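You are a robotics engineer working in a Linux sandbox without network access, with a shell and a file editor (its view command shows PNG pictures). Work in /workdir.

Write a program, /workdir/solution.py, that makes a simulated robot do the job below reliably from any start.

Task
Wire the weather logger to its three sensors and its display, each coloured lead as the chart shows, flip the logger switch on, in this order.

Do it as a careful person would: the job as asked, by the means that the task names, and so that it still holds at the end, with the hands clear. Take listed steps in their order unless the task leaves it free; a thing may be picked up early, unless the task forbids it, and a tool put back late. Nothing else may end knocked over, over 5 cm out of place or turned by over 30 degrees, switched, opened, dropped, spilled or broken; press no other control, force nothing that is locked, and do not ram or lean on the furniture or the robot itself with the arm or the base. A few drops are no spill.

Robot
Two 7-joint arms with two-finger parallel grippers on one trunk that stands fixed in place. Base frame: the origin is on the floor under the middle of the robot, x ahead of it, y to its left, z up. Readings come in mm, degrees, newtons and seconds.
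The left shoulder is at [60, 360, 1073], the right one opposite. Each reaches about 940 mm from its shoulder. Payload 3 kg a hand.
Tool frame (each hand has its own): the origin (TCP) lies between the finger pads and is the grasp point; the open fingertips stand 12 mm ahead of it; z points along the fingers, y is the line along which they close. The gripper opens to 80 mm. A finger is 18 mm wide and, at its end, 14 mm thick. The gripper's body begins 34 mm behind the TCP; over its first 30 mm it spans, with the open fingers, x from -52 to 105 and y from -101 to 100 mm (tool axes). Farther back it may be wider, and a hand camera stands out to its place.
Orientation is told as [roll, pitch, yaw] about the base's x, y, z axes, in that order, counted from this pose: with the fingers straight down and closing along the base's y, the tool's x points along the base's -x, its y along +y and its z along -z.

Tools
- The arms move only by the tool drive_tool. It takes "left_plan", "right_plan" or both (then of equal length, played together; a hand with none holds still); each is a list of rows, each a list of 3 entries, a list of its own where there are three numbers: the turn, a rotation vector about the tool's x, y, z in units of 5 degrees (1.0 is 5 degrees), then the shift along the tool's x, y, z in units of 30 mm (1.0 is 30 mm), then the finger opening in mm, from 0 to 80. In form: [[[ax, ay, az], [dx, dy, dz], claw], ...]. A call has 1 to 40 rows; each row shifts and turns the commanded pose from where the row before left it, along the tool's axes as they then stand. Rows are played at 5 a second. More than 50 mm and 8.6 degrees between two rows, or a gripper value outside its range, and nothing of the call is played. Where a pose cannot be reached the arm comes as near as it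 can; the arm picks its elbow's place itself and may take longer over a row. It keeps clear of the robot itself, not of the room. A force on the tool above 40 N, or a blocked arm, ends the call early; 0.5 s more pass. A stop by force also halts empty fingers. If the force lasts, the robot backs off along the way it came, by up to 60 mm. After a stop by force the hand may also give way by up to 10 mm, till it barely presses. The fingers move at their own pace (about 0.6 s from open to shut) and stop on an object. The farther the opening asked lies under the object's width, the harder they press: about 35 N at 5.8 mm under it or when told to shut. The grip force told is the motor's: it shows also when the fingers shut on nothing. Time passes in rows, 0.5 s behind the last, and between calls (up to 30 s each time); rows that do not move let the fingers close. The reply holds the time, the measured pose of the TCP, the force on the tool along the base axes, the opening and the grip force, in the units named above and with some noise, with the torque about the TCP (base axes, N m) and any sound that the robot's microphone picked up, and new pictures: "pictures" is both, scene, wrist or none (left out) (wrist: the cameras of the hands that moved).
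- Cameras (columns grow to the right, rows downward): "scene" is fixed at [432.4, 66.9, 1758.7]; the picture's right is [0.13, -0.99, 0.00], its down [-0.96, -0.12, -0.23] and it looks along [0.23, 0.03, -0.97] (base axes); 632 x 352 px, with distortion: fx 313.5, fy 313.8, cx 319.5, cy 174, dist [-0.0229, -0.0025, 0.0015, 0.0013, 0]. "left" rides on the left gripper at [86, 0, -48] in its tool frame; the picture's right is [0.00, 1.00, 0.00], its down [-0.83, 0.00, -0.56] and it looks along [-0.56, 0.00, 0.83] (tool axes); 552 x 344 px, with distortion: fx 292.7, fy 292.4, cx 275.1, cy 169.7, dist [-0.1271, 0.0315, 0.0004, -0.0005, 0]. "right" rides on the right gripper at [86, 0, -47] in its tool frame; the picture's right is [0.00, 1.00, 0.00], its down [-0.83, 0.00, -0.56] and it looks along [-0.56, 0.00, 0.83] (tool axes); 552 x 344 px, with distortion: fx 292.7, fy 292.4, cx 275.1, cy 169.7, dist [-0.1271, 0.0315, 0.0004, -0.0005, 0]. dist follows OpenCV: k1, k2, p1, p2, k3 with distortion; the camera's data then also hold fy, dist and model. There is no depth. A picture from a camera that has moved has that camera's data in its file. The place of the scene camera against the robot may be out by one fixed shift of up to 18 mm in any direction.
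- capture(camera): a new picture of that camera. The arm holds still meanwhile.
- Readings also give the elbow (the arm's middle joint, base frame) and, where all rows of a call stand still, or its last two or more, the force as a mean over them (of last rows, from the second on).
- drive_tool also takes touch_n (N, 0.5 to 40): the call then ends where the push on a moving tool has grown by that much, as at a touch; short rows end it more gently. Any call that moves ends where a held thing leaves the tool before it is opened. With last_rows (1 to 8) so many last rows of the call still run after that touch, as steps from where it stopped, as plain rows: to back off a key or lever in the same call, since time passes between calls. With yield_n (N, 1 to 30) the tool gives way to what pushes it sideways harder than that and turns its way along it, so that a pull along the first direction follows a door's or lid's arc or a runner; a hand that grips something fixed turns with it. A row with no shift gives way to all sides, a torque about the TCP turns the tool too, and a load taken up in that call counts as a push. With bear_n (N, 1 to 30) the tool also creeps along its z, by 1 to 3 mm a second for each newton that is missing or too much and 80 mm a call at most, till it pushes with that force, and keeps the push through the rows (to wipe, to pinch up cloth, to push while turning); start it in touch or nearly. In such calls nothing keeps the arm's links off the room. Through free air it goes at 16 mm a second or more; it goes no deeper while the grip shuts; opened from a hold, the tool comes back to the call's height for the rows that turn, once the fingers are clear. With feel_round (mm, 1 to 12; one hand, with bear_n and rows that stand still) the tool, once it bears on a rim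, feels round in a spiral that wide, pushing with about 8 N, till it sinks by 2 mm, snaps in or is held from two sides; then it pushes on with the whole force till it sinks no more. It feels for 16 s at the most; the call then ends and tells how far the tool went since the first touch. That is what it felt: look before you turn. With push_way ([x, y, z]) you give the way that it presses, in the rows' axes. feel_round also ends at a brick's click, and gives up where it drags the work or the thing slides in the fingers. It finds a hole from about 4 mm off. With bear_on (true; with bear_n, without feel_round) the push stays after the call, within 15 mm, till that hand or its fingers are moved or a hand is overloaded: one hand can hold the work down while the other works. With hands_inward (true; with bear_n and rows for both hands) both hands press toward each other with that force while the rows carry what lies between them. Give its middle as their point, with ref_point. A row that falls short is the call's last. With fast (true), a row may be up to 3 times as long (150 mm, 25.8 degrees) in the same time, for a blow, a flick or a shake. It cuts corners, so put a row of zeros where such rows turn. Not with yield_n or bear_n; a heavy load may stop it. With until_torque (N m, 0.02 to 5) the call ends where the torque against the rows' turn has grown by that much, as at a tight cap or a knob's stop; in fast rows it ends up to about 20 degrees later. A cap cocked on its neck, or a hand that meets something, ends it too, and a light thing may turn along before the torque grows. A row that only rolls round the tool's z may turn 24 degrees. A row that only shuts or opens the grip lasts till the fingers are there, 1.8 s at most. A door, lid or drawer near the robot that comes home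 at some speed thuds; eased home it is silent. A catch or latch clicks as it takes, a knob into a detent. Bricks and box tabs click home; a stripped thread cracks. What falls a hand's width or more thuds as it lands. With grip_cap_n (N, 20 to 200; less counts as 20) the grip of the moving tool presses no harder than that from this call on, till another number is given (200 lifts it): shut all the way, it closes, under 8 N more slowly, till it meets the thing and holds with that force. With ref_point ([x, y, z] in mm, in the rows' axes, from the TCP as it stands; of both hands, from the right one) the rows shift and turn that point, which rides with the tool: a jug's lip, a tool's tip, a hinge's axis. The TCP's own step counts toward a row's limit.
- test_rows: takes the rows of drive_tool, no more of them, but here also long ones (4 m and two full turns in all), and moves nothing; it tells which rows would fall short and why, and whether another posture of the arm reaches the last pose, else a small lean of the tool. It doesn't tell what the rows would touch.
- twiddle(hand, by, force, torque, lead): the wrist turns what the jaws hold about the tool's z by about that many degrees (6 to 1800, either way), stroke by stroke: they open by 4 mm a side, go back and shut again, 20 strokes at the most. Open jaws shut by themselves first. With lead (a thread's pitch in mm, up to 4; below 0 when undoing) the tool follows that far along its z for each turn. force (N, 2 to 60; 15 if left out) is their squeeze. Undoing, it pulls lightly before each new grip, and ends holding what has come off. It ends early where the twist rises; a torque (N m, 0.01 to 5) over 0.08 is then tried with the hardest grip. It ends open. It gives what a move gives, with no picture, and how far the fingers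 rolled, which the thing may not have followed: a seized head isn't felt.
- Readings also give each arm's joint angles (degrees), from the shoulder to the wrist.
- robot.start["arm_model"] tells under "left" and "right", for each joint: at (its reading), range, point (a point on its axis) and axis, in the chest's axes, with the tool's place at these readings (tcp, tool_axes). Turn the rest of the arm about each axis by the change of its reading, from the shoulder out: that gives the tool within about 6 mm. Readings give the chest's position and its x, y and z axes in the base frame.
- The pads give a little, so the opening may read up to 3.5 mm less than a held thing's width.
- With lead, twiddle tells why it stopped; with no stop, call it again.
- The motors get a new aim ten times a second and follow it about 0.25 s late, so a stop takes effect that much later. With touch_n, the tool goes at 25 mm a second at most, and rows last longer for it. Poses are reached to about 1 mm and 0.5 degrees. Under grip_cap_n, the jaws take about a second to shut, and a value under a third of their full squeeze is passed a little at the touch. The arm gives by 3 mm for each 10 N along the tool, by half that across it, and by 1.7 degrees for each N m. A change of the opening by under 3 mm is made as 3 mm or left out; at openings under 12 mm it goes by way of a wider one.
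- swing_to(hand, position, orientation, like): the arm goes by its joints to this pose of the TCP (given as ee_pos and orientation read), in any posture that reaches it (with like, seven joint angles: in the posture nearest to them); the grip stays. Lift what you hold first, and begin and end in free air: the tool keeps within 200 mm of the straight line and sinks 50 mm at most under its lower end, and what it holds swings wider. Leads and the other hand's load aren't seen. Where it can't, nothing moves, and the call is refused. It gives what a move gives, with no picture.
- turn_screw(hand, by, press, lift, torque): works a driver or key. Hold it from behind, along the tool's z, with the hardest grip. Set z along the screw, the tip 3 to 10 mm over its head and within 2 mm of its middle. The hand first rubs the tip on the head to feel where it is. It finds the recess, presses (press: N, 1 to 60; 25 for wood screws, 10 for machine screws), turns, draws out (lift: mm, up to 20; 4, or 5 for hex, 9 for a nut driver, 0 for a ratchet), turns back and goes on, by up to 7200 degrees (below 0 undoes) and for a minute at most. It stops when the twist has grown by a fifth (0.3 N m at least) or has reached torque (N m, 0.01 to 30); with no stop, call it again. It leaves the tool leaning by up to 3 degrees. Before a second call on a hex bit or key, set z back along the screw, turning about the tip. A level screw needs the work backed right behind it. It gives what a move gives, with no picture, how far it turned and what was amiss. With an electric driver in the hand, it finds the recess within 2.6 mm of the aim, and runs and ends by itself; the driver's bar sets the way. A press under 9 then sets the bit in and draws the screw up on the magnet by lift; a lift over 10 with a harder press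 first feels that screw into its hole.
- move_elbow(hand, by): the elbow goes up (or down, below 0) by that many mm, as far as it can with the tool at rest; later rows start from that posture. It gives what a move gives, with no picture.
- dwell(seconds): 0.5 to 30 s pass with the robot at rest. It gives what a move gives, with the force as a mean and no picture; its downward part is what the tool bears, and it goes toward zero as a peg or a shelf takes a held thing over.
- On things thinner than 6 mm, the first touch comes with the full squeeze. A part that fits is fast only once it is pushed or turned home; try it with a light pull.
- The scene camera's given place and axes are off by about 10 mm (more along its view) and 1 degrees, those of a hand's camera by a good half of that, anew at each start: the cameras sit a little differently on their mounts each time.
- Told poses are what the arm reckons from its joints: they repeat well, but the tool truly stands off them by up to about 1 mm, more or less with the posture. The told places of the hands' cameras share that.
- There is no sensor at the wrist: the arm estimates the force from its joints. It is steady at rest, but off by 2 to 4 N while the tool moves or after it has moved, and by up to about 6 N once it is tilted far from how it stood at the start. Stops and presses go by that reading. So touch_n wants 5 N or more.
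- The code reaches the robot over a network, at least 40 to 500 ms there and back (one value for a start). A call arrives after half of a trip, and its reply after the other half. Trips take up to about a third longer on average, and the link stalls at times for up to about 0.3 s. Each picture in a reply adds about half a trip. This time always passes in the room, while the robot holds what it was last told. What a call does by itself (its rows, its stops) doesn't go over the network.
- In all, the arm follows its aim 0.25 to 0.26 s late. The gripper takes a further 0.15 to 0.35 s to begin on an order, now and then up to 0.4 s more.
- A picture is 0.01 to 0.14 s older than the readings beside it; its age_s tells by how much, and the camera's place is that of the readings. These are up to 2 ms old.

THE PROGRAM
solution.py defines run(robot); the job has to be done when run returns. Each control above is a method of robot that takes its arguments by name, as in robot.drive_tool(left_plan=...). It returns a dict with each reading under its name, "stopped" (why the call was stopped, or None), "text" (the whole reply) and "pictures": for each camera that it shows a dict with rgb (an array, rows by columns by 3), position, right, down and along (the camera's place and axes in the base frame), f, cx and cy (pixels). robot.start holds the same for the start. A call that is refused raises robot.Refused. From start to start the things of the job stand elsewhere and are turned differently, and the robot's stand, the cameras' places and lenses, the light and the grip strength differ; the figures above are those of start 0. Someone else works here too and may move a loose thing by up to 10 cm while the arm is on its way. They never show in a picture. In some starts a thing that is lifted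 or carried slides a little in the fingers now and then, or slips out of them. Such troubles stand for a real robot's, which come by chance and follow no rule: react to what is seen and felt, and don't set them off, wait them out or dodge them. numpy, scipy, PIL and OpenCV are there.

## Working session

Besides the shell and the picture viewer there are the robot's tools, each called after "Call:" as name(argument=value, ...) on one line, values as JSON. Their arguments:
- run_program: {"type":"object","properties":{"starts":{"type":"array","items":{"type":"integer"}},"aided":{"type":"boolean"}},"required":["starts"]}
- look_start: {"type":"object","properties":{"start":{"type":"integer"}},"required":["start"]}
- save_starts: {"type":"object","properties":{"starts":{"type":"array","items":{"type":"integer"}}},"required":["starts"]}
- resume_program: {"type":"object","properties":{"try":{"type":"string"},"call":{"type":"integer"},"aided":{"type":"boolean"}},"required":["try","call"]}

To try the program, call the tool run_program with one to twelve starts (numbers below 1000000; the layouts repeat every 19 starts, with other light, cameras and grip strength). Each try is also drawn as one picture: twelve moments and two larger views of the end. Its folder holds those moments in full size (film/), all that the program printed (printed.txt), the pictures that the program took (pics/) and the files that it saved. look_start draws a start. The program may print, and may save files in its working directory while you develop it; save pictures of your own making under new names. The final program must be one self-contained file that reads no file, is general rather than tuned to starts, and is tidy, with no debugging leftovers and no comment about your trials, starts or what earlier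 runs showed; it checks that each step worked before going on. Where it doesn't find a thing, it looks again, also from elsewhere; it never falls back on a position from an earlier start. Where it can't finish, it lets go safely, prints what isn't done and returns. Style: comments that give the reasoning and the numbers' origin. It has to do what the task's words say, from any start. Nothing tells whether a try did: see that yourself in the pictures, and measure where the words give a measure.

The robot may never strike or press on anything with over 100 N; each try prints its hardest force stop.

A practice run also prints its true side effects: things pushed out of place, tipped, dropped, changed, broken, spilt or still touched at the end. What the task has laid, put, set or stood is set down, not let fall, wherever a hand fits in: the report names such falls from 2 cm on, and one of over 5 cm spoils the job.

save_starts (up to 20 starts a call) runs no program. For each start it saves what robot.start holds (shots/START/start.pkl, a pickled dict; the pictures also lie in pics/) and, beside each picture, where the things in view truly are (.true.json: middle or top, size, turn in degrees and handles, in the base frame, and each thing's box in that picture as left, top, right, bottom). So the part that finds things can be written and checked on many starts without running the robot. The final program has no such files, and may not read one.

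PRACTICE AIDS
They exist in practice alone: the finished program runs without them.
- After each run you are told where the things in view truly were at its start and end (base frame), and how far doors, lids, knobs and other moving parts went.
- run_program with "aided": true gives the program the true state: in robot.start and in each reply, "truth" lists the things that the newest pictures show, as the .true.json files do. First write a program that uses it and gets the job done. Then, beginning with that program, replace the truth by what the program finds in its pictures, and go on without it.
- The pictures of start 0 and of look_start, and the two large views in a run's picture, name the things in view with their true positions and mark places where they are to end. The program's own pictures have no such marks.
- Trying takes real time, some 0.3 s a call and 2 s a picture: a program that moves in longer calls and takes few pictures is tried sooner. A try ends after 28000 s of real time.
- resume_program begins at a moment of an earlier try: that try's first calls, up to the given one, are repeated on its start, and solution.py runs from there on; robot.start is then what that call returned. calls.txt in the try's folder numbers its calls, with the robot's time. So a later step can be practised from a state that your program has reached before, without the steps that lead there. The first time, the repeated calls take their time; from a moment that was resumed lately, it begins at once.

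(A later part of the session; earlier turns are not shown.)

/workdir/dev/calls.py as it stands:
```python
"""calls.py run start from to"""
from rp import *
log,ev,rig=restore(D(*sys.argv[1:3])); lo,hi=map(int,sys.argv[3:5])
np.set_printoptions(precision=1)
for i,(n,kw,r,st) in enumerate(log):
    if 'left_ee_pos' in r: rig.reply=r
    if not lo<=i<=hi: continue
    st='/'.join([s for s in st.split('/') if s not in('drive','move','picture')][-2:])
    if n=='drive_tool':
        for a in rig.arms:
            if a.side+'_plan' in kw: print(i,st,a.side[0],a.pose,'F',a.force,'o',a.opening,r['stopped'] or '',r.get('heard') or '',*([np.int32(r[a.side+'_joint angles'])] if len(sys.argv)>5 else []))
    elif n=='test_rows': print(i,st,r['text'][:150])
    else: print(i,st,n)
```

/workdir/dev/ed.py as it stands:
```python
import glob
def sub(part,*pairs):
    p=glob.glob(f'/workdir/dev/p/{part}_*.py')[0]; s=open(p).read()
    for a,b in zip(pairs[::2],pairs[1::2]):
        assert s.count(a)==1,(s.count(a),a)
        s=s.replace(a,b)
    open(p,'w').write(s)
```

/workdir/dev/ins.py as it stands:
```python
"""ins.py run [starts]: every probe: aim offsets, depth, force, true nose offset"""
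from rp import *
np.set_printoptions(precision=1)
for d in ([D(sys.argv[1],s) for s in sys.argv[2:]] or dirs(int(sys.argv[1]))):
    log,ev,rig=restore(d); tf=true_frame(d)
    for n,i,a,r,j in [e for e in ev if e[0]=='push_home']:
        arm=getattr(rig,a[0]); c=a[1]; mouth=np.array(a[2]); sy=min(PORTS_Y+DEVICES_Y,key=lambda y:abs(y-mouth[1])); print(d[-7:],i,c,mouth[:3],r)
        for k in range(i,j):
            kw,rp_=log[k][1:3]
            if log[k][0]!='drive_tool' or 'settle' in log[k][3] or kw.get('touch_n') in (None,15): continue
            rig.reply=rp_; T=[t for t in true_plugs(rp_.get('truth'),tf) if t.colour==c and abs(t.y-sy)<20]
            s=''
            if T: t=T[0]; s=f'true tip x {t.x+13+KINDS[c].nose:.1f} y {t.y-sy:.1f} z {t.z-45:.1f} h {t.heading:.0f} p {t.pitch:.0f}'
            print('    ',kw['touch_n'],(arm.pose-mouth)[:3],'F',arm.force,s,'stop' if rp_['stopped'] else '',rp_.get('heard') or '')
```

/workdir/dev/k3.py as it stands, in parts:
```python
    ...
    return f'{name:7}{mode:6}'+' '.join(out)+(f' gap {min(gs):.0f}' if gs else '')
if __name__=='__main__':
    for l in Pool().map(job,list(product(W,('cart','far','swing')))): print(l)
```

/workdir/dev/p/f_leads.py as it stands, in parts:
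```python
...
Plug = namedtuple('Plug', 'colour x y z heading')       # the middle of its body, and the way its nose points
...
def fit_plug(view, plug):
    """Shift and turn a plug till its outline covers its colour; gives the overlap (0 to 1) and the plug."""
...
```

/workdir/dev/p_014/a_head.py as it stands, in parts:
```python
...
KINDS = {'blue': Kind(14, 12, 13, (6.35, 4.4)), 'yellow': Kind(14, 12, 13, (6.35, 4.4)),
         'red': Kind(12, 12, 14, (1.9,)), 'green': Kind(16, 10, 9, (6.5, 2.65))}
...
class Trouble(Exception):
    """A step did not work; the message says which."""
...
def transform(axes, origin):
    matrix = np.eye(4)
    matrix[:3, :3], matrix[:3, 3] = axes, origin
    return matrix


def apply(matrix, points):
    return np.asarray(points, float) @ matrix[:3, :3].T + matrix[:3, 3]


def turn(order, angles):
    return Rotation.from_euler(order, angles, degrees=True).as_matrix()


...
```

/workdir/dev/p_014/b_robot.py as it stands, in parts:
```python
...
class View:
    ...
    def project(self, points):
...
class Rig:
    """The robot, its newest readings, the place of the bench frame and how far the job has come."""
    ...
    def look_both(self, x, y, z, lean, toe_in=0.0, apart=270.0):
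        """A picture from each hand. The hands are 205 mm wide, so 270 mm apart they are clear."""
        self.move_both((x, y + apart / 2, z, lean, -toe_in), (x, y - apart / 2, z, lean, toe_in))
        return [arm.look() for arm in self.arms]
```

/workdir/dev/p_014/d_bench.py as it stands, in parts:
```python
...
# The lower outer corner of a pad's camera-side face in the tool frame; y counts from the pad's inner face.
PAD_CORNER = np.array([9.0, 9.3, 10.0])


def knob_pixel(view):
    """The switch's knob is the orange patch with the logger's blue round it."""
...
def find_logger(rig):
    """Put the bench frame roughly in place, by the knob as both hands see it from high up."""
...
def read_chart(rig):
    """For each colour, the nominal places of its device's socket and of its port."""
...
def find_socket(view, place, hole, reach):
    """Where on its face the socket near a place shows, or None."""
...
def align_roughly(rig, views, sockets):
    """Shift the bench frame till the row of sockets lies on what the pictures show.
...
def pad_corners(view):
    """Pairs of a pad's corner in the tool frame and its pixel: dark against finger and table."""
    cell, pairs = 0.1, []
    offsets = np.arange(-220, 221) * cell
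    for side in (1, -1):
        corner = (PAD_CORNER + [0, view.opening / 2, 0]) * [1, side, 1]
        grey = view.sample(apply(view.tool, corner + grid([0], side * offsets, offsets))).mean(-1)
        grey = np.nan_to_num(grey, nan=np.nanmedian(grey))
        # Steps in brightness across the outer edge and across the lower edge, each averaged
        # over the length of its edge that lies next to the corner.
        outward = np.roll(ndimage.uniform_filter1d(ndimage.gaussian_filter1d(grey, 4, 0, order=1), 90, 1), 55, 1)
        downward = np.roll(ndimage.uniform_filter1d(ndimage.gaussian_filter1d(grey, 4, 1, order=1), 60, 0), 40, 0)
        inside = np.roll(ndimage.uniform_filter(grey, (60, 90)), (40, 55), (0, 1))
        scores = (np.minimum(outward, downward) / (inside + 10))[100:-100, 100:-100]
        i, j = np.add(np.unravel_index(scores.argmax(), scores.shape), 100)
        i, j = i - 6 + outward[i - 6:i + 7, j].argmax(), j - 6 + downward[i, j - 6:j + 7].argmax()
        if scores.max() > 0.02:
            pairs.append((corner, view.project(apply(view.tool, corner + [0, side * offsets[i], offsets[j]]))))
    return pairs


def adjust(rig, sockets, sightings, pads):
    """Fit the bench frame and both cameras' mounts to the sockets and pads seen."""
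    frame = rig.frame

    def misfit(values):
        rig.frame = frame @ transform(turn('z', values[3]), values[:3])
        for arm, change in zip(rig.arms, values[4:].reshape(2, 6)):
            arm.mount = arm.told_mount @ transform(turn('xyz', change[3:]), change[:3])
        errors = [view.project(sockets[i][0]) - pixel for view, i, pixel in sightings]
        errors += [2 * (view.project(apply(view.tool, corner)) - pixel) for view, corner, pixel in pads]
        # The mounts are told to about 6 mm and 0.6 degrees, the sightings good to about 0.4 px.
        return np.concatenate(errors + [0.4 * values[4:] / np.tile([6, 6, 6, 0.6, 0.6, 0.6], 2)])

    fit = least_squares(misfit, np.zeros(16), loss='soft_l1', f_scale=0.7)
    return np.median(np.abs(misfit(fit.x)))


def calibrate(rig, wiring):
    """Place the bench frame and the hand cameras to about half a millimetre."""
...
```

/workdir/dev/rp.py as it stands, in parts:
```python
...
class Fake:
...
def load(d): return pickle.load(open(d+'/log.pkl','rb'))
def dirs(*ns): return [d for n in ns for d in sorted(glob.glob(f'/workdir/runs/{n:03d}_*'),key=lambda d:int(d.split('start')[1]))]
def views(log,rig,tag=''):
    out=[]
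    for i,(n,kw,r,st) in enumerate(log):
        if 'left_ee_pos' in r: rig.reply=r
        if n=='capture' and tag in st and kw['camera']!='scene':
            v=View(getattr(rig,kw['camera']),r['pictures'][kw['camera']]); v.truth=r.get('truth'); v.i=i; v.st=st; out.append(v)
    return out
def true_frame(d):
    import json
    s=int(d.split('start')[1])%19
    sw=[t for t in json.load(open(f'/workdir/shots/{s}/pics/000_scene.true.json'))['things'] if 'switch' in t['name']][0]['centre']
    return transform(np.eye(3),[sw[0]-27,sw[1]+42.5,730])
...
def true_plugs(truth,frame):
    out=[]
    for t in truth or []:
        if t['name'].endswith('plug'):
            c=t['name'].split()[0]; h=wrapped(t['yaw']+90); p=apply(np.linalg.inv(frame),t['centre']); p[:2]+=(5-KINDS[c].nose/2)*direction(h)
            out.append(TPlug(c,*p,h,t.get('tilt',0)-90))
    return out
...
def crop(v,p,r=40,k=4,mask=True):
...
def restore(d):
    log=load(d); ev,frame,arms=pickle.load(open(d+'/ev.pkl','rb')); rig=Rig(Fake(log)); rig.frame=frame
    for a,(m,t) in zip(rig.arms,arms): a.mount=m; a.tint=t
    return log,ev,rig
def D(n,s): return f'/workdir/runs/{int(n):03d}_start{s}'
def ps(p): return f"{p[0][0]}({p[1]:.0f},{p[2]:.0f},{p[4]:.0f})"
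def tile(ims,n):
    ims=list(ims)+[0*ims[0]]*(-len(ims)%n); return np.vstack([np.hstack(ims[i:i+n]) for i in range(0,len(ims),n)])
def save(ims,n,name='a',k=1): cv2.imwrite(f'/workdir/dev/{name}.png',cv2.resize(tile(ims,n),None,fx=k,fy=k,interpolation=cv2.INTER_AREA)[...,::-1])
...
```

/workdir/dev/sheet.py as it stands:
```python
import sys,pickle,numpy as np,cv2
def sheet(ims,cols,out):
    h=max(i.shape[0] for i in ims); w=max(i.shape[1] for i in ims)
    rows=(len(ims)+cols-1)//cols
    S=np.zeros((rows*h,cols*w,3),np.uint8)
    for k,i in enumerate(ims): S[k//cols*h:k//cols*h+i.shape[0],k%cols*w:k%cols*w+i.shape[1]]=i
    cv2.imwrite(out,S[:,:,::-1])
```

```bash
cd /workdir && python3 dev/ins.py 016 91 | head -26; cd dev; python3 - <<'EOF'
from rp import *
log,ev,rig=restore(D(16,91))
for i,(n,kw,r,st) in enumerate(log):
    if n=='drive_tool' and r['stopped'] and ('touch' not in r['stopped'] or 'push_home' not in st): print(i,st[-50:],kw.get('touch_n'),r['stopped'][:120])
ims=[]
for v in views(log,rig,'measure'):
    if 240<v.i<350 or v.i==186:
        T=[t for t in true_plugs(v.truth,rig.frame) if t.colour=='red']; t=min(T,key=lambda t:t.y); o,p=fit_plug(v,Plug('red',t.x,t.y,6,t.heading)); print(v.i,round(o,2),ps(p),ps(t),t.pitch); ims.append(crop(v,p,r=50,k=3))
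save(ims[:5]+ims[-5:],5)
EOF
```

```text
start91 199 red [ -35.  -147.4   55.6] EXC the red plug did not go into its socket
     8.0 [-1.7 -0.2 -0. ] F [-0.2  0.5 -3.1] true tip x 0.0 y 2.5 z 1.0 h 0 p 0 stop 
     8.0 [-1.7 -0.   0.9] F [-0.6  1.6 -2. ] true tip x 0.0 y 2.5 z 1.0 h 0 p 0 stop 
     8.0 [-1.6  0.2 -1.4] F [-0.2  0.8 -1.1] true tip x 0.0 y 2.5 z -1.0 h 0 p 0 stop 
     8.0 [-1.8  1.4 -0.7] F [ 0.8  0.6 -0.5] true tip x 0.0 y 3.5 z 0.0 h 0 p 0 stop 
     8.0 [ 0.2 -2.2 -0.6] F [-0.6 -0.9 -1. ] true tip x 2.0 y 0.5 z 0.0 h 0 p 0 stop 
     8.0 [-1.7  0.1  1.7] F [-0.3  1.4 -1.7] true tip x 0.0 y 2.5 z 2.0 h 0 p 0 stop 
     8.0 [-1.9  0.1 -2.6] F [-0.7  1.6 -0.9] true tip x 0.0 y 2.5 z -2.0 h 0 p 0 stop 
start91 360 red [ -35.  -147.4   56.4] None
     8.0 [-1.2 -0.4 -0.3] F [-1.   0.5 -0.8] true tip x 0.0 y 1.5 z 0.0 h 0 p 0 stop 
     8.0 [-1.3  0.1  0.9] F [-1.2 -0.1 -1. ] true tip x 0.0 y 2.5 z 1.0 h 0 p 0 stop 
     8.0 [-1.3 -0.1 -1.5] F [-0.5 -0.  -1.6] true tip x 0.0 y 2.5 z -1.0 h 0 p 0 stop 
     8.0 [-1.2  1.   0.3] F [-0.6  0.5 -1.6] true tip x 0.0 y 3.5 z 1.0 h 0 p 0 stop 
     8.0 [ 3.3 -2.2 -0.8] F [-1.3  0.5 -2.4] true tip x 5.0 y -0.5 z 0.0 h -1 p 0 stop 
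     28.0 [12.7 -2.2 -0.4] F [-26.9  -3.7   5.6] true tip x 14.0 y -0.5 z 0.0 h -1 p 0  snap
start91 411 red [-35.  -72.2  56.5] None
     8.0 [-0.3  0.8  0.5] F [-1.3  0.9 -1.9] true tip x 0.0 y 3.5 z 0.0 h 0 p 1 stop 
     8.0 [-0.1  0.3  1.2] F [-0.   1.  -2.5] true tip x 0.0 y 2.5 z 1.0 h 0 p 1 stop 
     8.0 [-0.4  0.1 -1. ] F [-1.3  0.7 -2.1] true tip x 0.0 y 2.5 z -2.0 h 0 p 2 stop 
     8.0 [-0.3  1.5 -0.2] F [-1.7  0.5 -2.3] true tip x 0.0 y 4.5 z -1.0 h 0 p 2 stop 
     8.0 [ 4.1 -2.6 -0.3] F [-6.1 -1.2 -0.7] true tip x 4.0 y -0.5 z -1.0 h -1 p 2  
     28.0 [14.2 -2.3 -0.1] F [-28.3  -5.3   4.9] true tip x 14.0 y -0.5 z -1.0 h -1 p 2  snap
start91 464 blue [-34.   75.   56.1] None
     8.0 [ 5.5 -0.3  0.1] F [-2.8  0.4  0.3] true tip x 4.5 y -0.5 z 0.0 h 0 p 0  
     28.0 [14.4 -0.2 -0. ] F [-3.4  2.4 -0.2] true tip x 12.5 y -0.5 z 0.0 h 0 p 0 stop snap
start91 497 blue [-34.  150.   55.7] None
204 wire_all/wire_lead/plug_in/push_home/move/drive 8.0 stopped in row 7 (right hand): the force on the tool changed by as much as was asked; the commanded pose now lies on the
208 wire_all/wire_lead/plug_in/push_home/move/drive 8.0 stopped in row 7 (right hand): the force on the tool changed by as much as was asked; the commanded pose now lies on the
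212 wire_all/wire_lead/plug_in/push_home/move/drive 8.0 stopped in row 7 (right hand): the force on the tool changed by as much as was asked; the commanded pose now lies on the
215 wire_all/wire_lead/plug_in/push_home/move/drive 8.0 stopped in row 7 (right hand): the force on the tool changed by as much as was asked; the commanded pose now lies on the
222 wire_all/wire_lead/plug_in/push_home/move/drive 8.0 stopped in row 7 (right hand): the force on the tool changed by as much as was asked; the commanded pose now lies on the
229 wire_all/wire_lead/plug_in/push_home/move/drive 8.0 stopped in row 7 (right hand): the force on the tool changed by as much as was asked; the commanded pose now lies on the
233 wire_all/wire_lead/plug_in/push_home/move/drive 8.0 stopped in row 7 (right hand): the force on the tool changed by as much as was asked; the commanded pose now lies on the
361 wire_all/wire_lead/plug_in/push_home/move/drive 8.0 stopped in row 8 (right hand): the force on the tool changed by as much as was asked; the commanded pose now lies on the
365 wire_all/wire_lead/plug_in/push_home/move/drive 8.0 stopped in row 7 (right hand): the force on the tool changed by as much as was asked; the commanded pose now lies on the
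372 wire_all/wire_lead/plug_in/push_home/move/drive 8.0 stopped in row 8 (right hand): the force on the tool changed by as much as was asked; the commanded pose now lies on the
379 wire_all/wire_lead/plug_in/push_home/move/drive 8.0 stopped in row 8 (right hand): the force on the tool changed by as much as was asked; the commanded pose now lies on the
384 wire_all/wire_lead/plug_in/push_home/move/drive 8.0 stopped in row 11 (right hand): the force on the tool changed by as much as was asked; the commanded pose now lies on th
416 wire_all/wire_lead/plug_in/push_home/move/drive 8.0 stopped in row 8 (right hand): the force on the tool changed by as much as was asked; the commanded pose now lies on the
420 wire_all/wire_lead/plug_in/push_home/move/drive 8.0 stopped in row 8 (right hand): the force on the tool changed by as much as was asked; the commanded pose now lies on the
424 wire_all/wire_lead/plug_in/push_home/move/drive 8.0 stopped in row 9 (right hand): the force on the tool changed by as much as was asked; the commanded pose now lies on the
428 wire_all/wire_lead/plug_in/push_home/move/drive 8.0 stopped in row 8 (right hand): the force on the tool changed by as much as was asked; the commanded pose now lies on the
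470 wire_all/wire_lead/plug_in/push_home/move/drive 28.0 stopped in row 13 (left hand): the force on the tool changed by as much as was asked; the commanded pose now lies on the
500 wire_all/wire_lead/plug_in/push_home/move/drive 28.0 stopped in row 13 (left hand): the force on the tool changed by as much as was asked; the commanded pose now lies on the
521 all/wire_lead/fetch/shift_plug/put_down/move/drive 15.0 stopped in row 2 (left hand): the force on the tool passed its limit at 40 N (the readings are from after the stop); the
186 0.96 r(-267,-57,-60) r(-267,-60,-59) 0
249 0.96 r(-112,-145,-1) r(-110,-148,0) 0
259 0.95 r(-112,-145,-1) r(-110,-148,0) 0
269 0.96 r(-112,-145,-1) r(-110,-148,0) 0
279 0.94 r(-115,-145,-1) r(-110,-148,0) 0
289 0.95 r(-112,-145,-1) r(-110,-148,0) 0
299 0.93 r(-113,-144,-1) r(-110,-148,0) 0
309 0.95 r(-112,-145,-1) r(-110,-148,0) 0
319 0.95 r(-111,-145,-1) r(-110,-148,0) 0
329 0.0 r(-110,-148,0) r(-110,-148,0) 0
347 0.96 r(-146,-87,-56) r(-147,-91,-55) 0
```

View /workdir/dev/a.png

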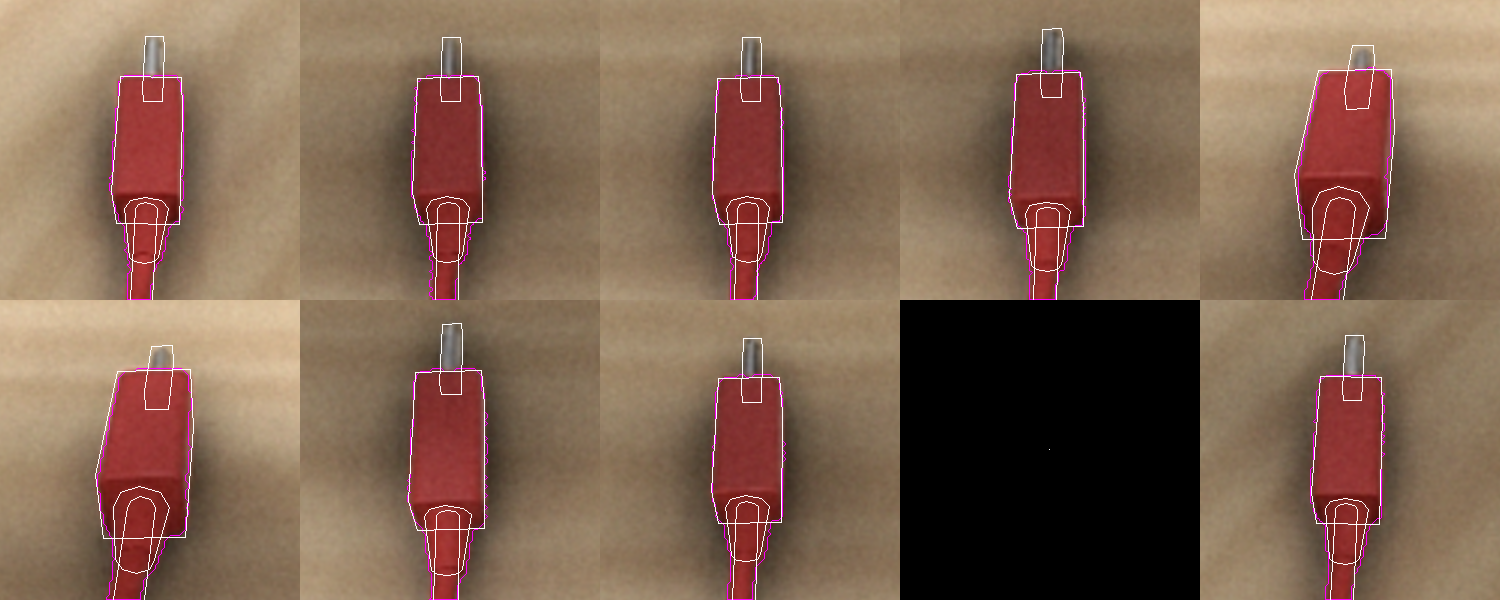

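```bash
cd /workdir/dev && cat > cal2.py <<'EOF'
"""cal2.py run:start...: replay calibration, print pad residuals, crops -> a.png"""
from rp import *
import rp
from multiprocessing import Pool
def one(d):
    log=load(d); rig=Rig(Fake(log)); keep={}
    old=rp.adjust
    def adj(rig,so,si,pa): keep.update(so=so,si=si,pa=pa); keep['e']=old(rig,so,si,pa); return keep['e']
    rp.adjust=adj
    try: find_logger(rig); w=read_chart(rig); calibrate(rig,w)
    except Exception as e: return [d[-12:],'EXC',repr(e)],[]
    finally: rp.adjust=old
    out=[d[-12:],round(keep['e'],2)]; ims=[]
    for a in rig.arms:
        ch=np.linalg.inv(a.told_mount)@a.mount
        R=[v.project(apply(v.tool,c))-p for v,c,p in keep['pa'] if v.arm is a]
        S=[v.project(keep['so'][i][0])-p for v,i,p in keep['si'] if v.arm is a]
        out+=['|',ch[:3,3].round(1),Rotation.from_matrix(ch[:3,:3]).as_rotvec(degrees=True).round(1),len(R),np.abs(R).max().round(1),len(S),np.std(S).round(2)]
    for v,c,p in keep['pa']:
        r,k=33,3; M=np.float32([[k,0,(r-p[0])*k],[0,k,(r-p[1])*k]]); im=cv2.warpAffine(np.uint8(np.clip(v.rgb*1.3,0,255)),M,(2*r*k,2*r*k)); cv2.circle(im,(r*k,r*k),3,(255,0,0),-1); ims.append(im)
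    return out,ims
if __name__=='__main__':
    ds=[d for a in sys.argv[1:] for d in ([D(*a.split(':'))] if ':' in a else dirs(int(a)))]
    with Pool(4) as P: res=P.map(one,ds)
    for o,_ in res: print(*o)
    if len(ds)<5: save([i for _,ims in res for i in ims],8)
EOF
time python3 cal2.py 16:91 16:97
```

```text
/016_start91 0.3 | [-0.5 -4.1  0.8] [ 0.2 -0.1  0.1] 4 0.2 17 0.33 | [-5.4 -2.  -7.1] [-0.7 -1.6  0.1] 3 9.4 13 1.05
/016_start97 0.07 | [-3.   1.8  2.6] [-0.6  0.1  0. ] 4 0.2 15 0.22 | [ 3.2 -1.1  8.5] [-1.   0.5  0.5] 4 0.2 15 0.13
real	0m5.868s
user	0m10.805s
sys	0m0.494s
```

View /workdir/dev/a.png

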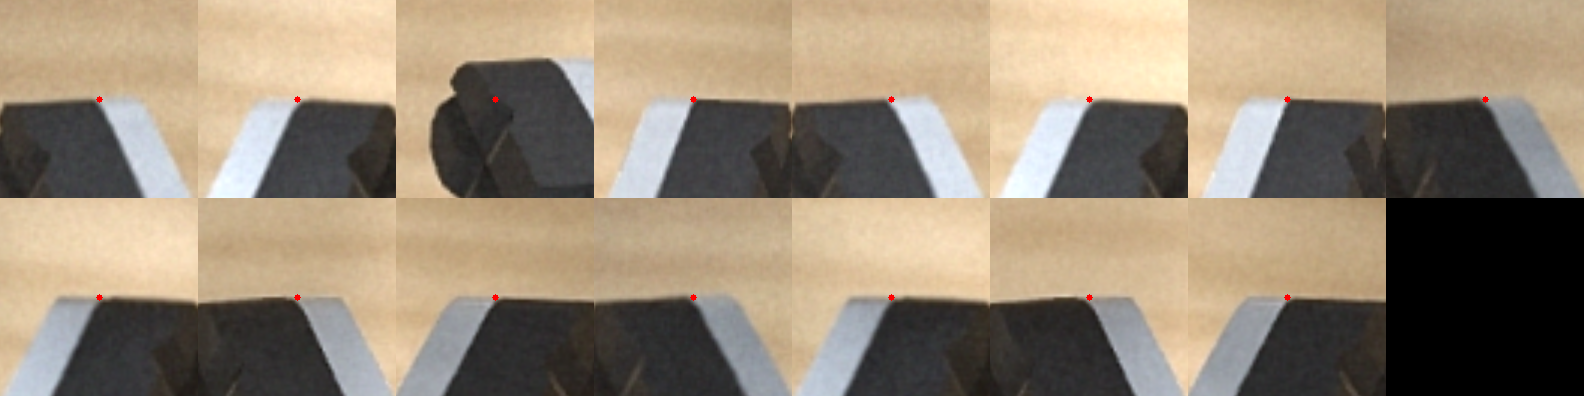

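```bash
cd /workdir/dev && cat > t2.py <<'EOF'
from ed import sub
s=open('p/d_bench.py').read()
a=s.index('def adjust(')
s=s[:a]+'''def miss(mark):
    """By how many pixels the calibration misses a mark."""
    return mark.view.project(apply(mark.view.tool, mark.point) if mark.on_hand else mark.point) - mark.pixel


def adjust(rig, marks):
    """Fit the bench frame and both cameras' mounts to the sockets and pads seen."""
    frame = rig.frame

    def misfit(values):
        rig.frame = frame @ transform(turn('z', values[3]), values[:3])
        for arm, change in zip(rig.arms, values[4:].reshape(2, 6)):
            arm.mount = arm.told_mount @ transform(turn('xyz', change[3:]), change[:3])
        # The mounts are told to about 6 mm and 0.6 degrees; sockets are sighted to 0.4 px, pads to half that.
        return np.concatenate([miss(mark) / (0.2 if mark.on_hand else 0.4) for mark in marks]
                              + [values[4:] / np.tile([6, 6, 6, 0.6, 0.6, 0.6], 2)])

    misfit(least_squares(misfit, np.zeros(16), loss='soft_l1', f_scale=1.7).x)


def calibrate(rig, wiring):
    """Place the bench frame and the hand cameras to about half a millimetre."""
    sockets = [(place, KINDS[colour].hole) for colour, places in wiring.items() for place in places]
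    views = []
    for nudge in (0, 20, -20):
        for x, y, z in ((-150, 0, 160), (-100, 130, 125), (-100, -130, 125)):
            views += rig.look_both(x - abs(nudge), y + nudge, z, 22)
        offsets = align_roughly(rig, views, sockets)
        # The pads show best against the bare near part of the table.
        pad_views = [view for x, y in ((-330, 40), (-350, 70)) for view in rig.look_both(x + nudge, y, 100, -22)]
        # The sockets alone bring the mounts near enough to look for the pads, which are much closer.
        for reach, share, with_pads in ((5.0, 1, []), (3.5, 0, []), (2.5, 0, pad_views)):
            found = [(view, place, find_socket(view, place + share * offset, hole, reach))
                     for view, offset in zip(views, offsets) for place, hole in sockets]
            marks = [Mark(view, place, view.project(seen), False) for view, place, seen in found if seen is not None]
            marks += [mark for view in with_pads for mark in pad_corners(view)]
            adjust(rig, marks)
        good = [mark for mark in marks if np.linalg.norm(miss(mark)) < 1.2]
        if len(good) > 0.85 * len(marks) and all(
                sum(mark.view.arm is arm and mark.on_hand == on_hand for mark in good) >= least
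                for arm in rig.arms for on_hand, least in ((False, 8), (True, 3))):
            adjust(rig, good)
            return
    raise Trouble('the sockets could not be measured')


'''
open('p/d_bench.py','w').write(s)
sub('d',"PAD_CORNER = np.array([9.0, 9.3, 10.0])\n","""PAD_CORNER = np.array([9.0, 9.3, 10.0])
# A known point, on the bench or on the hand, and the pixel at which a view shows it.
Mark = namedtuple('Mark', 'view point pixel on_hand')
""",
'''"""Pairs of a pad's corner in the tool frame and its pixel: dark against finger and table."""
    cell, pairs = 0.1, []''','''"""Marks for the corners of both pads, which are dark against finger and table."""
    cell, marks = 0.1, []''',
"""            pairs.append((corner, view.project(apply(view.tool, corner + [0, side * offsets[i], offsets[j]]))))
    return pairs""","""            seen = apply(view.tool, corner + [0, side * offsets[i], offsets[j]])
            marks.append(Mark(view, corner, view.project(seen), True))
    return marks""")
c=open('cal2.py').read()
a=c.index("    old=rp.adjust"); b=c.index("if __name__")
c=c[:a]+'''    old=rp.adjust; H=[]
    def adj(rig,marks):
        pre=max([np.abs(miss(m)).max() for m in marks if m.on_hand] or [0]); old(rig,marks); H.append((marks,pre))
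    rp.adjust=adj
    try: find_logger(rig); w=read_chart(rig); calibrate(rig,w)
    except Exception as e: return [d[-12:],'EXC',repr(e)],[]
    finally: rp.adjust=old
    M=H[-1][0]; out=[d[-3:],[len(h[0]) for h in H],'pre',round(H[2][1],1),(rig.frame-true_frame(d))[:3,3].round(1)]
    for a in rig.arms:
        ch=np.linalg.inv(a.told_mount)@a.mount
        R=[miss(m) for m in M if m.view.arm is a and m.on_hand]; S=[miss(m) for m in M if m.view.arm is a and not m.on_hand]
        out+=['|',np.linalg.norm(ch[:3,3]).round(),np.degrees(Rotation.from_matrix(ch[:3,:3]).magnitude()).round(1),len(R),np.abs(R).max().round(1),np.abs(S).max().round(1)]
    return out,[]
'''+c[b:].replace("    if len(ds)<5: save([i for _,ims in res for i in ims],8)\n","")
open('cal2.py','w').write(c)
EOF
python3 t2.py && time python3 cal2.py 11 12 13 14 15 16
```

```text
rt3 [30, 30, 38, 38] pre 21.3 [ 0.1 -0.7 -0.5] | 9.0 0.8 4 0.0 0.8 | 7.0 0.9 4 0.0 1.0
rt5 [28, 29, 37, 37] pre 20.9 [-0.5 -0.  -0.3] | 4.0 0.6 4 0.2 0.5 | 14.0 0.8 4 0.2 0.7
rt7 [25, 30, 38, 38] pre 18.2 [-0.5  0.9 -0.1] | 10.0 0.3 4 0.0 0.5 | 5.0 0.2 4 0.2 1.1
rt9 [30, 30, 38, 38] pre 14.5 [-0.4 -0.8 -0.7] | 6.0 1.1 4 0.1 0.3 | 10.0 0.8 4 0.1 0.3
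t19 [30, 30, 38, 38] pre 12.5 [-0.5 -1.  -1.5] | 9.0 0.4 4 0.1 0.5 | 4.0 1.2 4 0.0 0.8
t21 [30, 30, 38, 38] pre 7.2 [-0.5 -0.6 -0.5] | 9.0 0.4 4 0.0 0.4 | 6.0 0.6 4 0.0 0.7
t23 [29, 29, 37, 37] pre 18.4 [-0.7 -0.  -0.6] | 10.0 0.7 4 0.2 0.9 | 7.0 0.5 4 0.2 0.8
t25 [25, 30, 38, 38] pre 5.8 [-0.2 -0.2 -0.1] | 2.0 0.7 4 0.0 0.6 | 6.0 0.7 4 0.0 0.7
t29 [31, 31, 39, 39] pre 2.9 [-0.4 -0.5 -0.2] | 5.0 0.3 4 0.0 0.6 | 4.0 0.9 4 0.0 0.6
t30 [27, 30, 38, 38] pre 11.7 [-0.1 -0.6 -0.4] | 2.0 0.9 4 0.1 0.5 | 8.0 0.6 4 0.1 0.8
t38 [30, 30, 38, 36] pre 16.3 [ 0.4 -0.3 -0.3] | 11.0 0.3 4 0.2 0.9 | 7.0 0.4 4 0.1 0.9
t40 [19, 29, 37, 37] pre 4.3 [-0.4 -0.4 -0.1] | 7.0 0.7 4 0.2 0.5 | 10.0 0.9 4 0.0 0.5
t42 [30, 30, 38, 38] pre 20.6 [-0.7 -0.5 -0.3] | 10.0 0.7 4 0.2 0.6 | 7.0 0.7 4 0.0 1.1
t44 [26, 31, 39, 39] pre 9.1 [-0.4 -0.3 -0.5] | 8.0 0.5 4 0.1 0.5 | 10.0 0.8 4 0.1 0.5
t48 [22, 31, 39, 39] pre 9.1 [-0.4 -0.3 -0.8] | 11.0 0.8 4 0.2 0.8 | 8.0 0.4 4 0.0 0.7
t49 [26, 32, 40, 40] pre 9.9 [-0.5 -0.3 -0.7] | 6.0 1.1 4 0.1 0.7 | 12.0 0.3 4 0.0 0.9
t53 [29, 30, 38, 38] pre 11.1 [-0.8 -0.5 -0.6] | 3.0 0.7 4 0.2 0.4 | 5.0 0.5 4 0.0 0.6
t57 [30, 30, 38, 38] pre 17.1 [-0.2 -0.9  0.6] | 8.0 0.7 4 0.1 0.4 | 5.0 1.2 4 0.1 0.4
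t65 [26, 29, 37, 37] pre 14.5 [-0.8  0.1 -0.8] | 8.0 0.4 4 0.1 0.9 | 13.0 0.3 4 0.2 0.5
t68 [32, 32, 40, 39] pre 13.8 [-0.4  0.1 -1.2] | 8.0 0.4 4 0.1 0.7 | 8.0 0.5 4 0.1 0.9
t69 [26, 30, 38, 38] pre 8.5 [ 0.  -0.4 -1. ] | 4.0 0.2 4 0.1 0.8 | 8.0 1.1 4 0.0 0.5
t75 [29, 30, 38, 38] pre 16.9 [-0.2 -0.4 -1.2] | 10.0 0.8 4 0.1 0.6 | 7.0 0.6 4 0.1 0.4
t76 [28, 30, 38, 38] pre 13.1 [-0.2 -0.6  0.2] | 4.0 0.5 4 0.2 0.3 | 12.0 0.9 4 0.2 0.4
t78 [30, 30, 38, 37] pre 15.3 [-0.2 -1.1 -0.4] | 8.0 0.2 4 0.3 1.0 | 4.0 0.8 4 0.2 0.9
t82 [25, 31, 39, 37] pre 15.4 [ 0.6 -0.9  0.9] | 5.0 0.3 4 0.2 1.0 | 10.0 0.9 4 0.2 0.9
t87 [29, 29, 37, 37] pre 22.4 [-0.6 -0.8 -0.4] | 10.0 0.7 4 0.2 0.8 | 10.0 0.4 4 0.2 0.6
t88 [30, 30, 38, 38] pre 10.7 [-0.6 -0.4 -1. ] | 4.0 0.4 4 0.0 0.6 | 8.0 0.7 4 0.1 0.9
t94 [31, 31, 39, 39] pre 5.4 [-0.  -0.  -0.5] | 5.0 1.0 4 0.1 0.4 | 4.0 0.5 4 0.0 0.7
t91 [33, 33, 41, 41] pre 20.5 [ 0.2 -0.9 -0.2] | 5.0 0.1 4 0.1 0.7 | 12.0 0.3 4 0.1 0.6
t97 [30, 30, 38, 38] pre 10.7 [-0.2 -0.7  0. ] | 4.0 0.6 4 0.2 0.7 | 9.0 1.2 4 0.0 0.4
106 [27, 29, 37, 37] pre 21.2 [-0.6  0.2 -0.4] | 15.0 0.7 4 0.2 0.7 | 7.0 0.4 4 0.0 0.8
107 [29, 29, 37, 37] pre 16.7 [ 0.2 -0.5  0. ] | 10.0 0.2 4 0.1 0.4 | 9.0 0.7 4 0.1 0.6
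real	1m42.625s
user	3m20.433s
sys	0m2.242s
```

```bash
cd /workdir/dev && python3 - <<'EOF'
from ed import sub
sub('d',"offsets = np.arange(-220, 221) * cell","offsets = np.arange(-320, 321) * cell       # 22 mm to search in, and 10 mm for the edges' length",
"""        # The sockets alone bring the mounts near enough to look for the pads, which are much closer.
        for reach, share, with_pads in ((5.0, 1, []), (3.5, 0, []), (2.5, 0, pad_views)):
            found = [(view, place, find_socket(view, place + share * offset, hole, reach))""",
"""        for reach in (5.0, 3.5, 2.5):       # each fit tells better where to look
            found = [(view, place, find_socket(view, place + offset, hole, reach))""",
"""            marks += [mark for view in with_pads for mark in pad_corners(view)]
            adjust(rig, marks)
""","""            marks += [mark for view in pad_views for mark in pad_corners(view)]
            adjust(rig, marks)
            offsets[:] = 0
""")
EOF
python3 cal2.py 11 12 13 14 15 16 | awk '{print}' | cut -c1-52 | paste - - 
```

```text
rt3 [38, 38, 38, 38] pre 0.0 [-0.  -0.6 -0.4] | 9.0 	rt5 [36, 37, 37, 37] pre 0.3 [-0.6 -0.1 -0.3] | 4.0 
rt7 [33, 38, 38, 38] pre 0.3 [-0.5  1.  -0.2] | 10.0	rt9 [38, 38, 38, 38] pre 0.2 [-0.4 -0.7 -0.8] | 6.0 
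t19 [38, 38, 38, 38] pre 0.2 [-0.6 -1.  -1.5] | 9.0 	t21 [38, 38, 38, 38] pre 0.0 [-0.5 -0.6 -0.5] | 9.0 
t23 [37, 37, 37, 37] pre 0.3 [-0.6 -0.  -0.6] | 10.0	t25 [33, 38, 38, 38] pre 0.2 [-0.2 -0.2 -0. ] | 2.0 
t29 [39, 39, 39, 39] pre 0.0 [-0.3 -0.4 -0.1] | 5.0 	t30 [35, 38, 38, 38] pre 0.2 [-0.1 -0.6 -0.4] | 2.0 
t38 [38, 38, 38, 36] pre 0.3 [ 0.4 -0.3 -0.3] | 11.0	t40 [27, 37, 37, 37] pre 0.3 [-0.4 -0.5 -0.2] | 6.0 
t42 [38, 38, 38, 38] pre 0.2 [-0.8 -0.3 -0.4] | 10.0	t44 [34, 39, 39, 39] pre 0.2 [-0.4 -0.2 -0.5] | 8.0 
t48 [30, 39, 39, 39] pre 0.3 [-0.4 -0.3 -0.8] | 11.0	t49 [34, 40, 40, 40] pre 0.2 [-0.5 -0.4 -0.8] | 6.0 
t53 [37, 38, 38, 38] pre 0.0 [-0.7 -0.6 -0.5] | 3.0 	t57 [38, 38, 38, 38] pre 0.3 [-0.2 -0.9  0.5] | 8.0 
t65 [34, 37, 37, 37] pre 0.3 [-0.8  0.1 -0.7] | 8.0 	t68 [40, 40, 40, 39] pre 0.2 [-0.4  0.2 -1.2] | 8.0 
t69 [34, 38, 38, 38] pre 0.3 [ 0.1 -0.4 -1. ] | 4.0 	t75 [37, 38, 38, 38] pre 0.2 [-0.3 -0.4 -1.2] | 10.0
t76 [36, 38, 38, 38] pre 0.3 [-0.2 -0.6  0.2] | 4.0 	t78 [38, 38, 38, 38] pre 0.3 [-0.2 -1.1 -0.4] | 8.0 
t82 [33, 39, 39, 37] pre 0.4 [ 0.5 -1.   1. ] | 5.0 	t87 [37, 37, 37, 37] pre 0.2 [-0.5 -0.8 -0.4] | 10.0
t88 [38, 38, 38, 38] pre 0.3 [-0.6 -0.4 -1. ] | 4.0 	t94 [39, 39, 39, 39] pre 0.2 [-0.   0.  -0.4] | 5.0 
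t91 [41, 41, 41, 41] pre 0.3 [ 0.3 -0.9 -0.1] | 5.0 	t97 [38, 38, 38, 38] pre 0.3 [-0.2 -0.6  0.1] | 4.0 
106 [35, 37, 37, 37] pre 0.3 [-0.5  0.2 -0.3] | 15.0	107 [37, 37, 37, 37] pre 0.3 [ 0.2 -0.5 -0. ] | 10.0
```

```bash
cd /workdir && python3 dev/calls.py 016 91 518 524 j | cut -c1-330; python3 - <<'EOF'
import sys; sys.path.insert(0,'dev')
from rp import *
log,ev,rig=restore(D(14,75))
for i,(n,kw,r,st) in enumerate(log):
    if n=='drive_tool' and r['stopped'] and 'limit' in r['stopped']: print('75:',i,st[-40:]); k=i
import os; os.system(f'python3 dev/calls.py 014 75 {k-2} {k+1} j | cut -c1-300')
m=pickle.load(open('shots/0/start.pkl','rb'))['arm_model']['left']
for j in m['joints']: print(j)
print(m['tcp'])
EOF
cat dev/kin.py
```

```text
518 shift_plug/carry l [-76.2 377.2  39.5   0.2 -87.8] F [ 1.   0.8 -1.5] o 12.8   [   5   28   -9  132   13   19 -103]
519 shift_plug/carry l [-269.8  317.2   40.2   -0.1  -89.8] F [ 1.8  0.8 -0.9] o 12.8   [  6  13   0 166  15   0 -99]
520 shift_plug/carry l [-270.8  114.4   38.2   -0.3  -50.3] F [ 0.5  1.7 -2. ] o 12.8   [ 55  19 -13 154  31   8 -39]
521 shift_plug/put_down l [-270.6  115.1   17.1   -0.1  -50.3] F [ 0.9 -0.5 -0.4] o 13.1 stopped in row 2 (left hand): the force on the tool passed its limit at 40 N (the readings are from after the stop); the commanded pose is now the measured one  [ 48  23  -6 153  35   4 -43]
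522 put_down/grip l [-270.7  115.2   16.7   -0.2  -50.3] F [ 1.   0.1 -0.7] o 21.8   [ 48  23  -6 153  35   4 -43]
523 shift_plug/put_down l [-270.8  115.1   47.    -0.1  -50.3] F [ 1.3  0.7 -1.6] o 21.8   [ 55  17 -15 155  29   9 -38]
524 attempt/rest l [-239.4  498.9  320.6  -14.8   -0.2] F [-0.7 -0.5 -1.6] o 21.8   [ 31 -28 -49 137 -25  78  -3]
664 measure/look capture
665 plug_in/pick r [-271.6   32.6   41.9   32.1  117.7] F [ 1.5 -0.2 -0.5] o 28.2   [ -4  46  47 134   0   7 -85]
666 plug_in/pick r [-271.8   32.7   16.3   32.   117.2] F [ 1.9 -1.1  1.2] o 28.2 stopped in row 2 (right hand): the force on the tool passed its limit at 40 N (the readings are from after the stop); the commanded pose is now the measured one  [ -2  49  44 132  -1   5 -86]
667 wire_lead/attempt r [-257.2    4.2  225.1   32.   117.2] F [ 0.7 -0.6 -0.5] o 28.2   [-41  27  84 139   7  29 -83]
75: 666 re_all/wire_lead/plug_in/pick/move/drive
from rp import *
ST=pickle.load(open('/workdir/shots/0/start.pkl','rb')); CH=np.array(ST['chest position'])
def rot(a,t):
    K=np.array([[0,-a[2],a[1]],[a[2],0,-a[0]],[-a[1],a[0],0]]); return np.eye(3)+np.sin(t)*K+(1-np.cos(t))*K@K
def fk(side,q):
    m=ST['arm_model'][side]; T=np.eye(4); P=[];A=[]
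    for p,a,at,v in zip(np.array(m['point'])+CH,np.array(m['axis']),m['at'],q):
        a=a/np.linalg.norm(a); P.append(apply(T,p)); A.append(T[:3,:3]@a); R=rot(a,np.radians(v-at)); T=T@transform(R,p-R@p)
    return T@transform(np.array(m['tool_axes']).T,np.array(m['tcp'])+CH),np.array(P),np.array(A)
def ik(side,q,T):
    lo,hi=np.array(ST['arm_model'][side]['range']).T; q=np.array(q,float)
    for _ in range(40):
        M,P,A=fk(side,q); e=np.r_[(T[:3,3]-M[:3,3])/1000,Rotation.from_matrix(T[:3,:3]@M[:3,:3].T).as_rotvec()*.3]
        if np.linalg.norm(e)<2e-4: break
        J=np.r_[np.cross(A,M[:3,3]-P).T/1000,A.T*.3]
        for _ in range(2):
            d=J.T@np.linalg.solve(J@J.T+1e-4*np.eye(6),e); bad=((q<=lo)&(d<0))|((q>=hi)&(d>0)); J[:,bad]=0
        q=np.clip(q+np.degrees(d)*min(1,.15/np.abs(d).max()),lo,hi)
    return q,np.linalg.norm(e)*1000
def follow(side,q,frame,poses):
    out=[]
    for a,b in zip(poses,poses[1:]):
        w=0
        for p in steps([np.array(a,float),b],25): q,e=ik(side,q,frame@tool_matrix(p)); w=max(w,e)
        out.append((q,w))
    return out
if __name__=='__main__':
    log,ev,rig=restore(D(10,3)); prev=None
    for i in range(123,156):
        n,kw,r,st=log[i]
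        if 'left_plan' in kw and n=='drive_tool' or n=='swing_to':
            rig.reply=r; p=rig.left.pose; q=r['left_joint angles']
            if prev and n!='swing_to' and np.abs(p-prev[0]).max()>10:
                way=[prev[0],raised(prev[0]),raised(p),p] if 'go_over' in st else [prev[0],p]
                print(i,np.int32(q),np.int32(follow('left',prev[1],rig.frame,way)[-1][0]))
            prev=p,qTraceback (most recent call last):
  File "<stdin>", line 8, in <module>
KeyError: 'joints'
```

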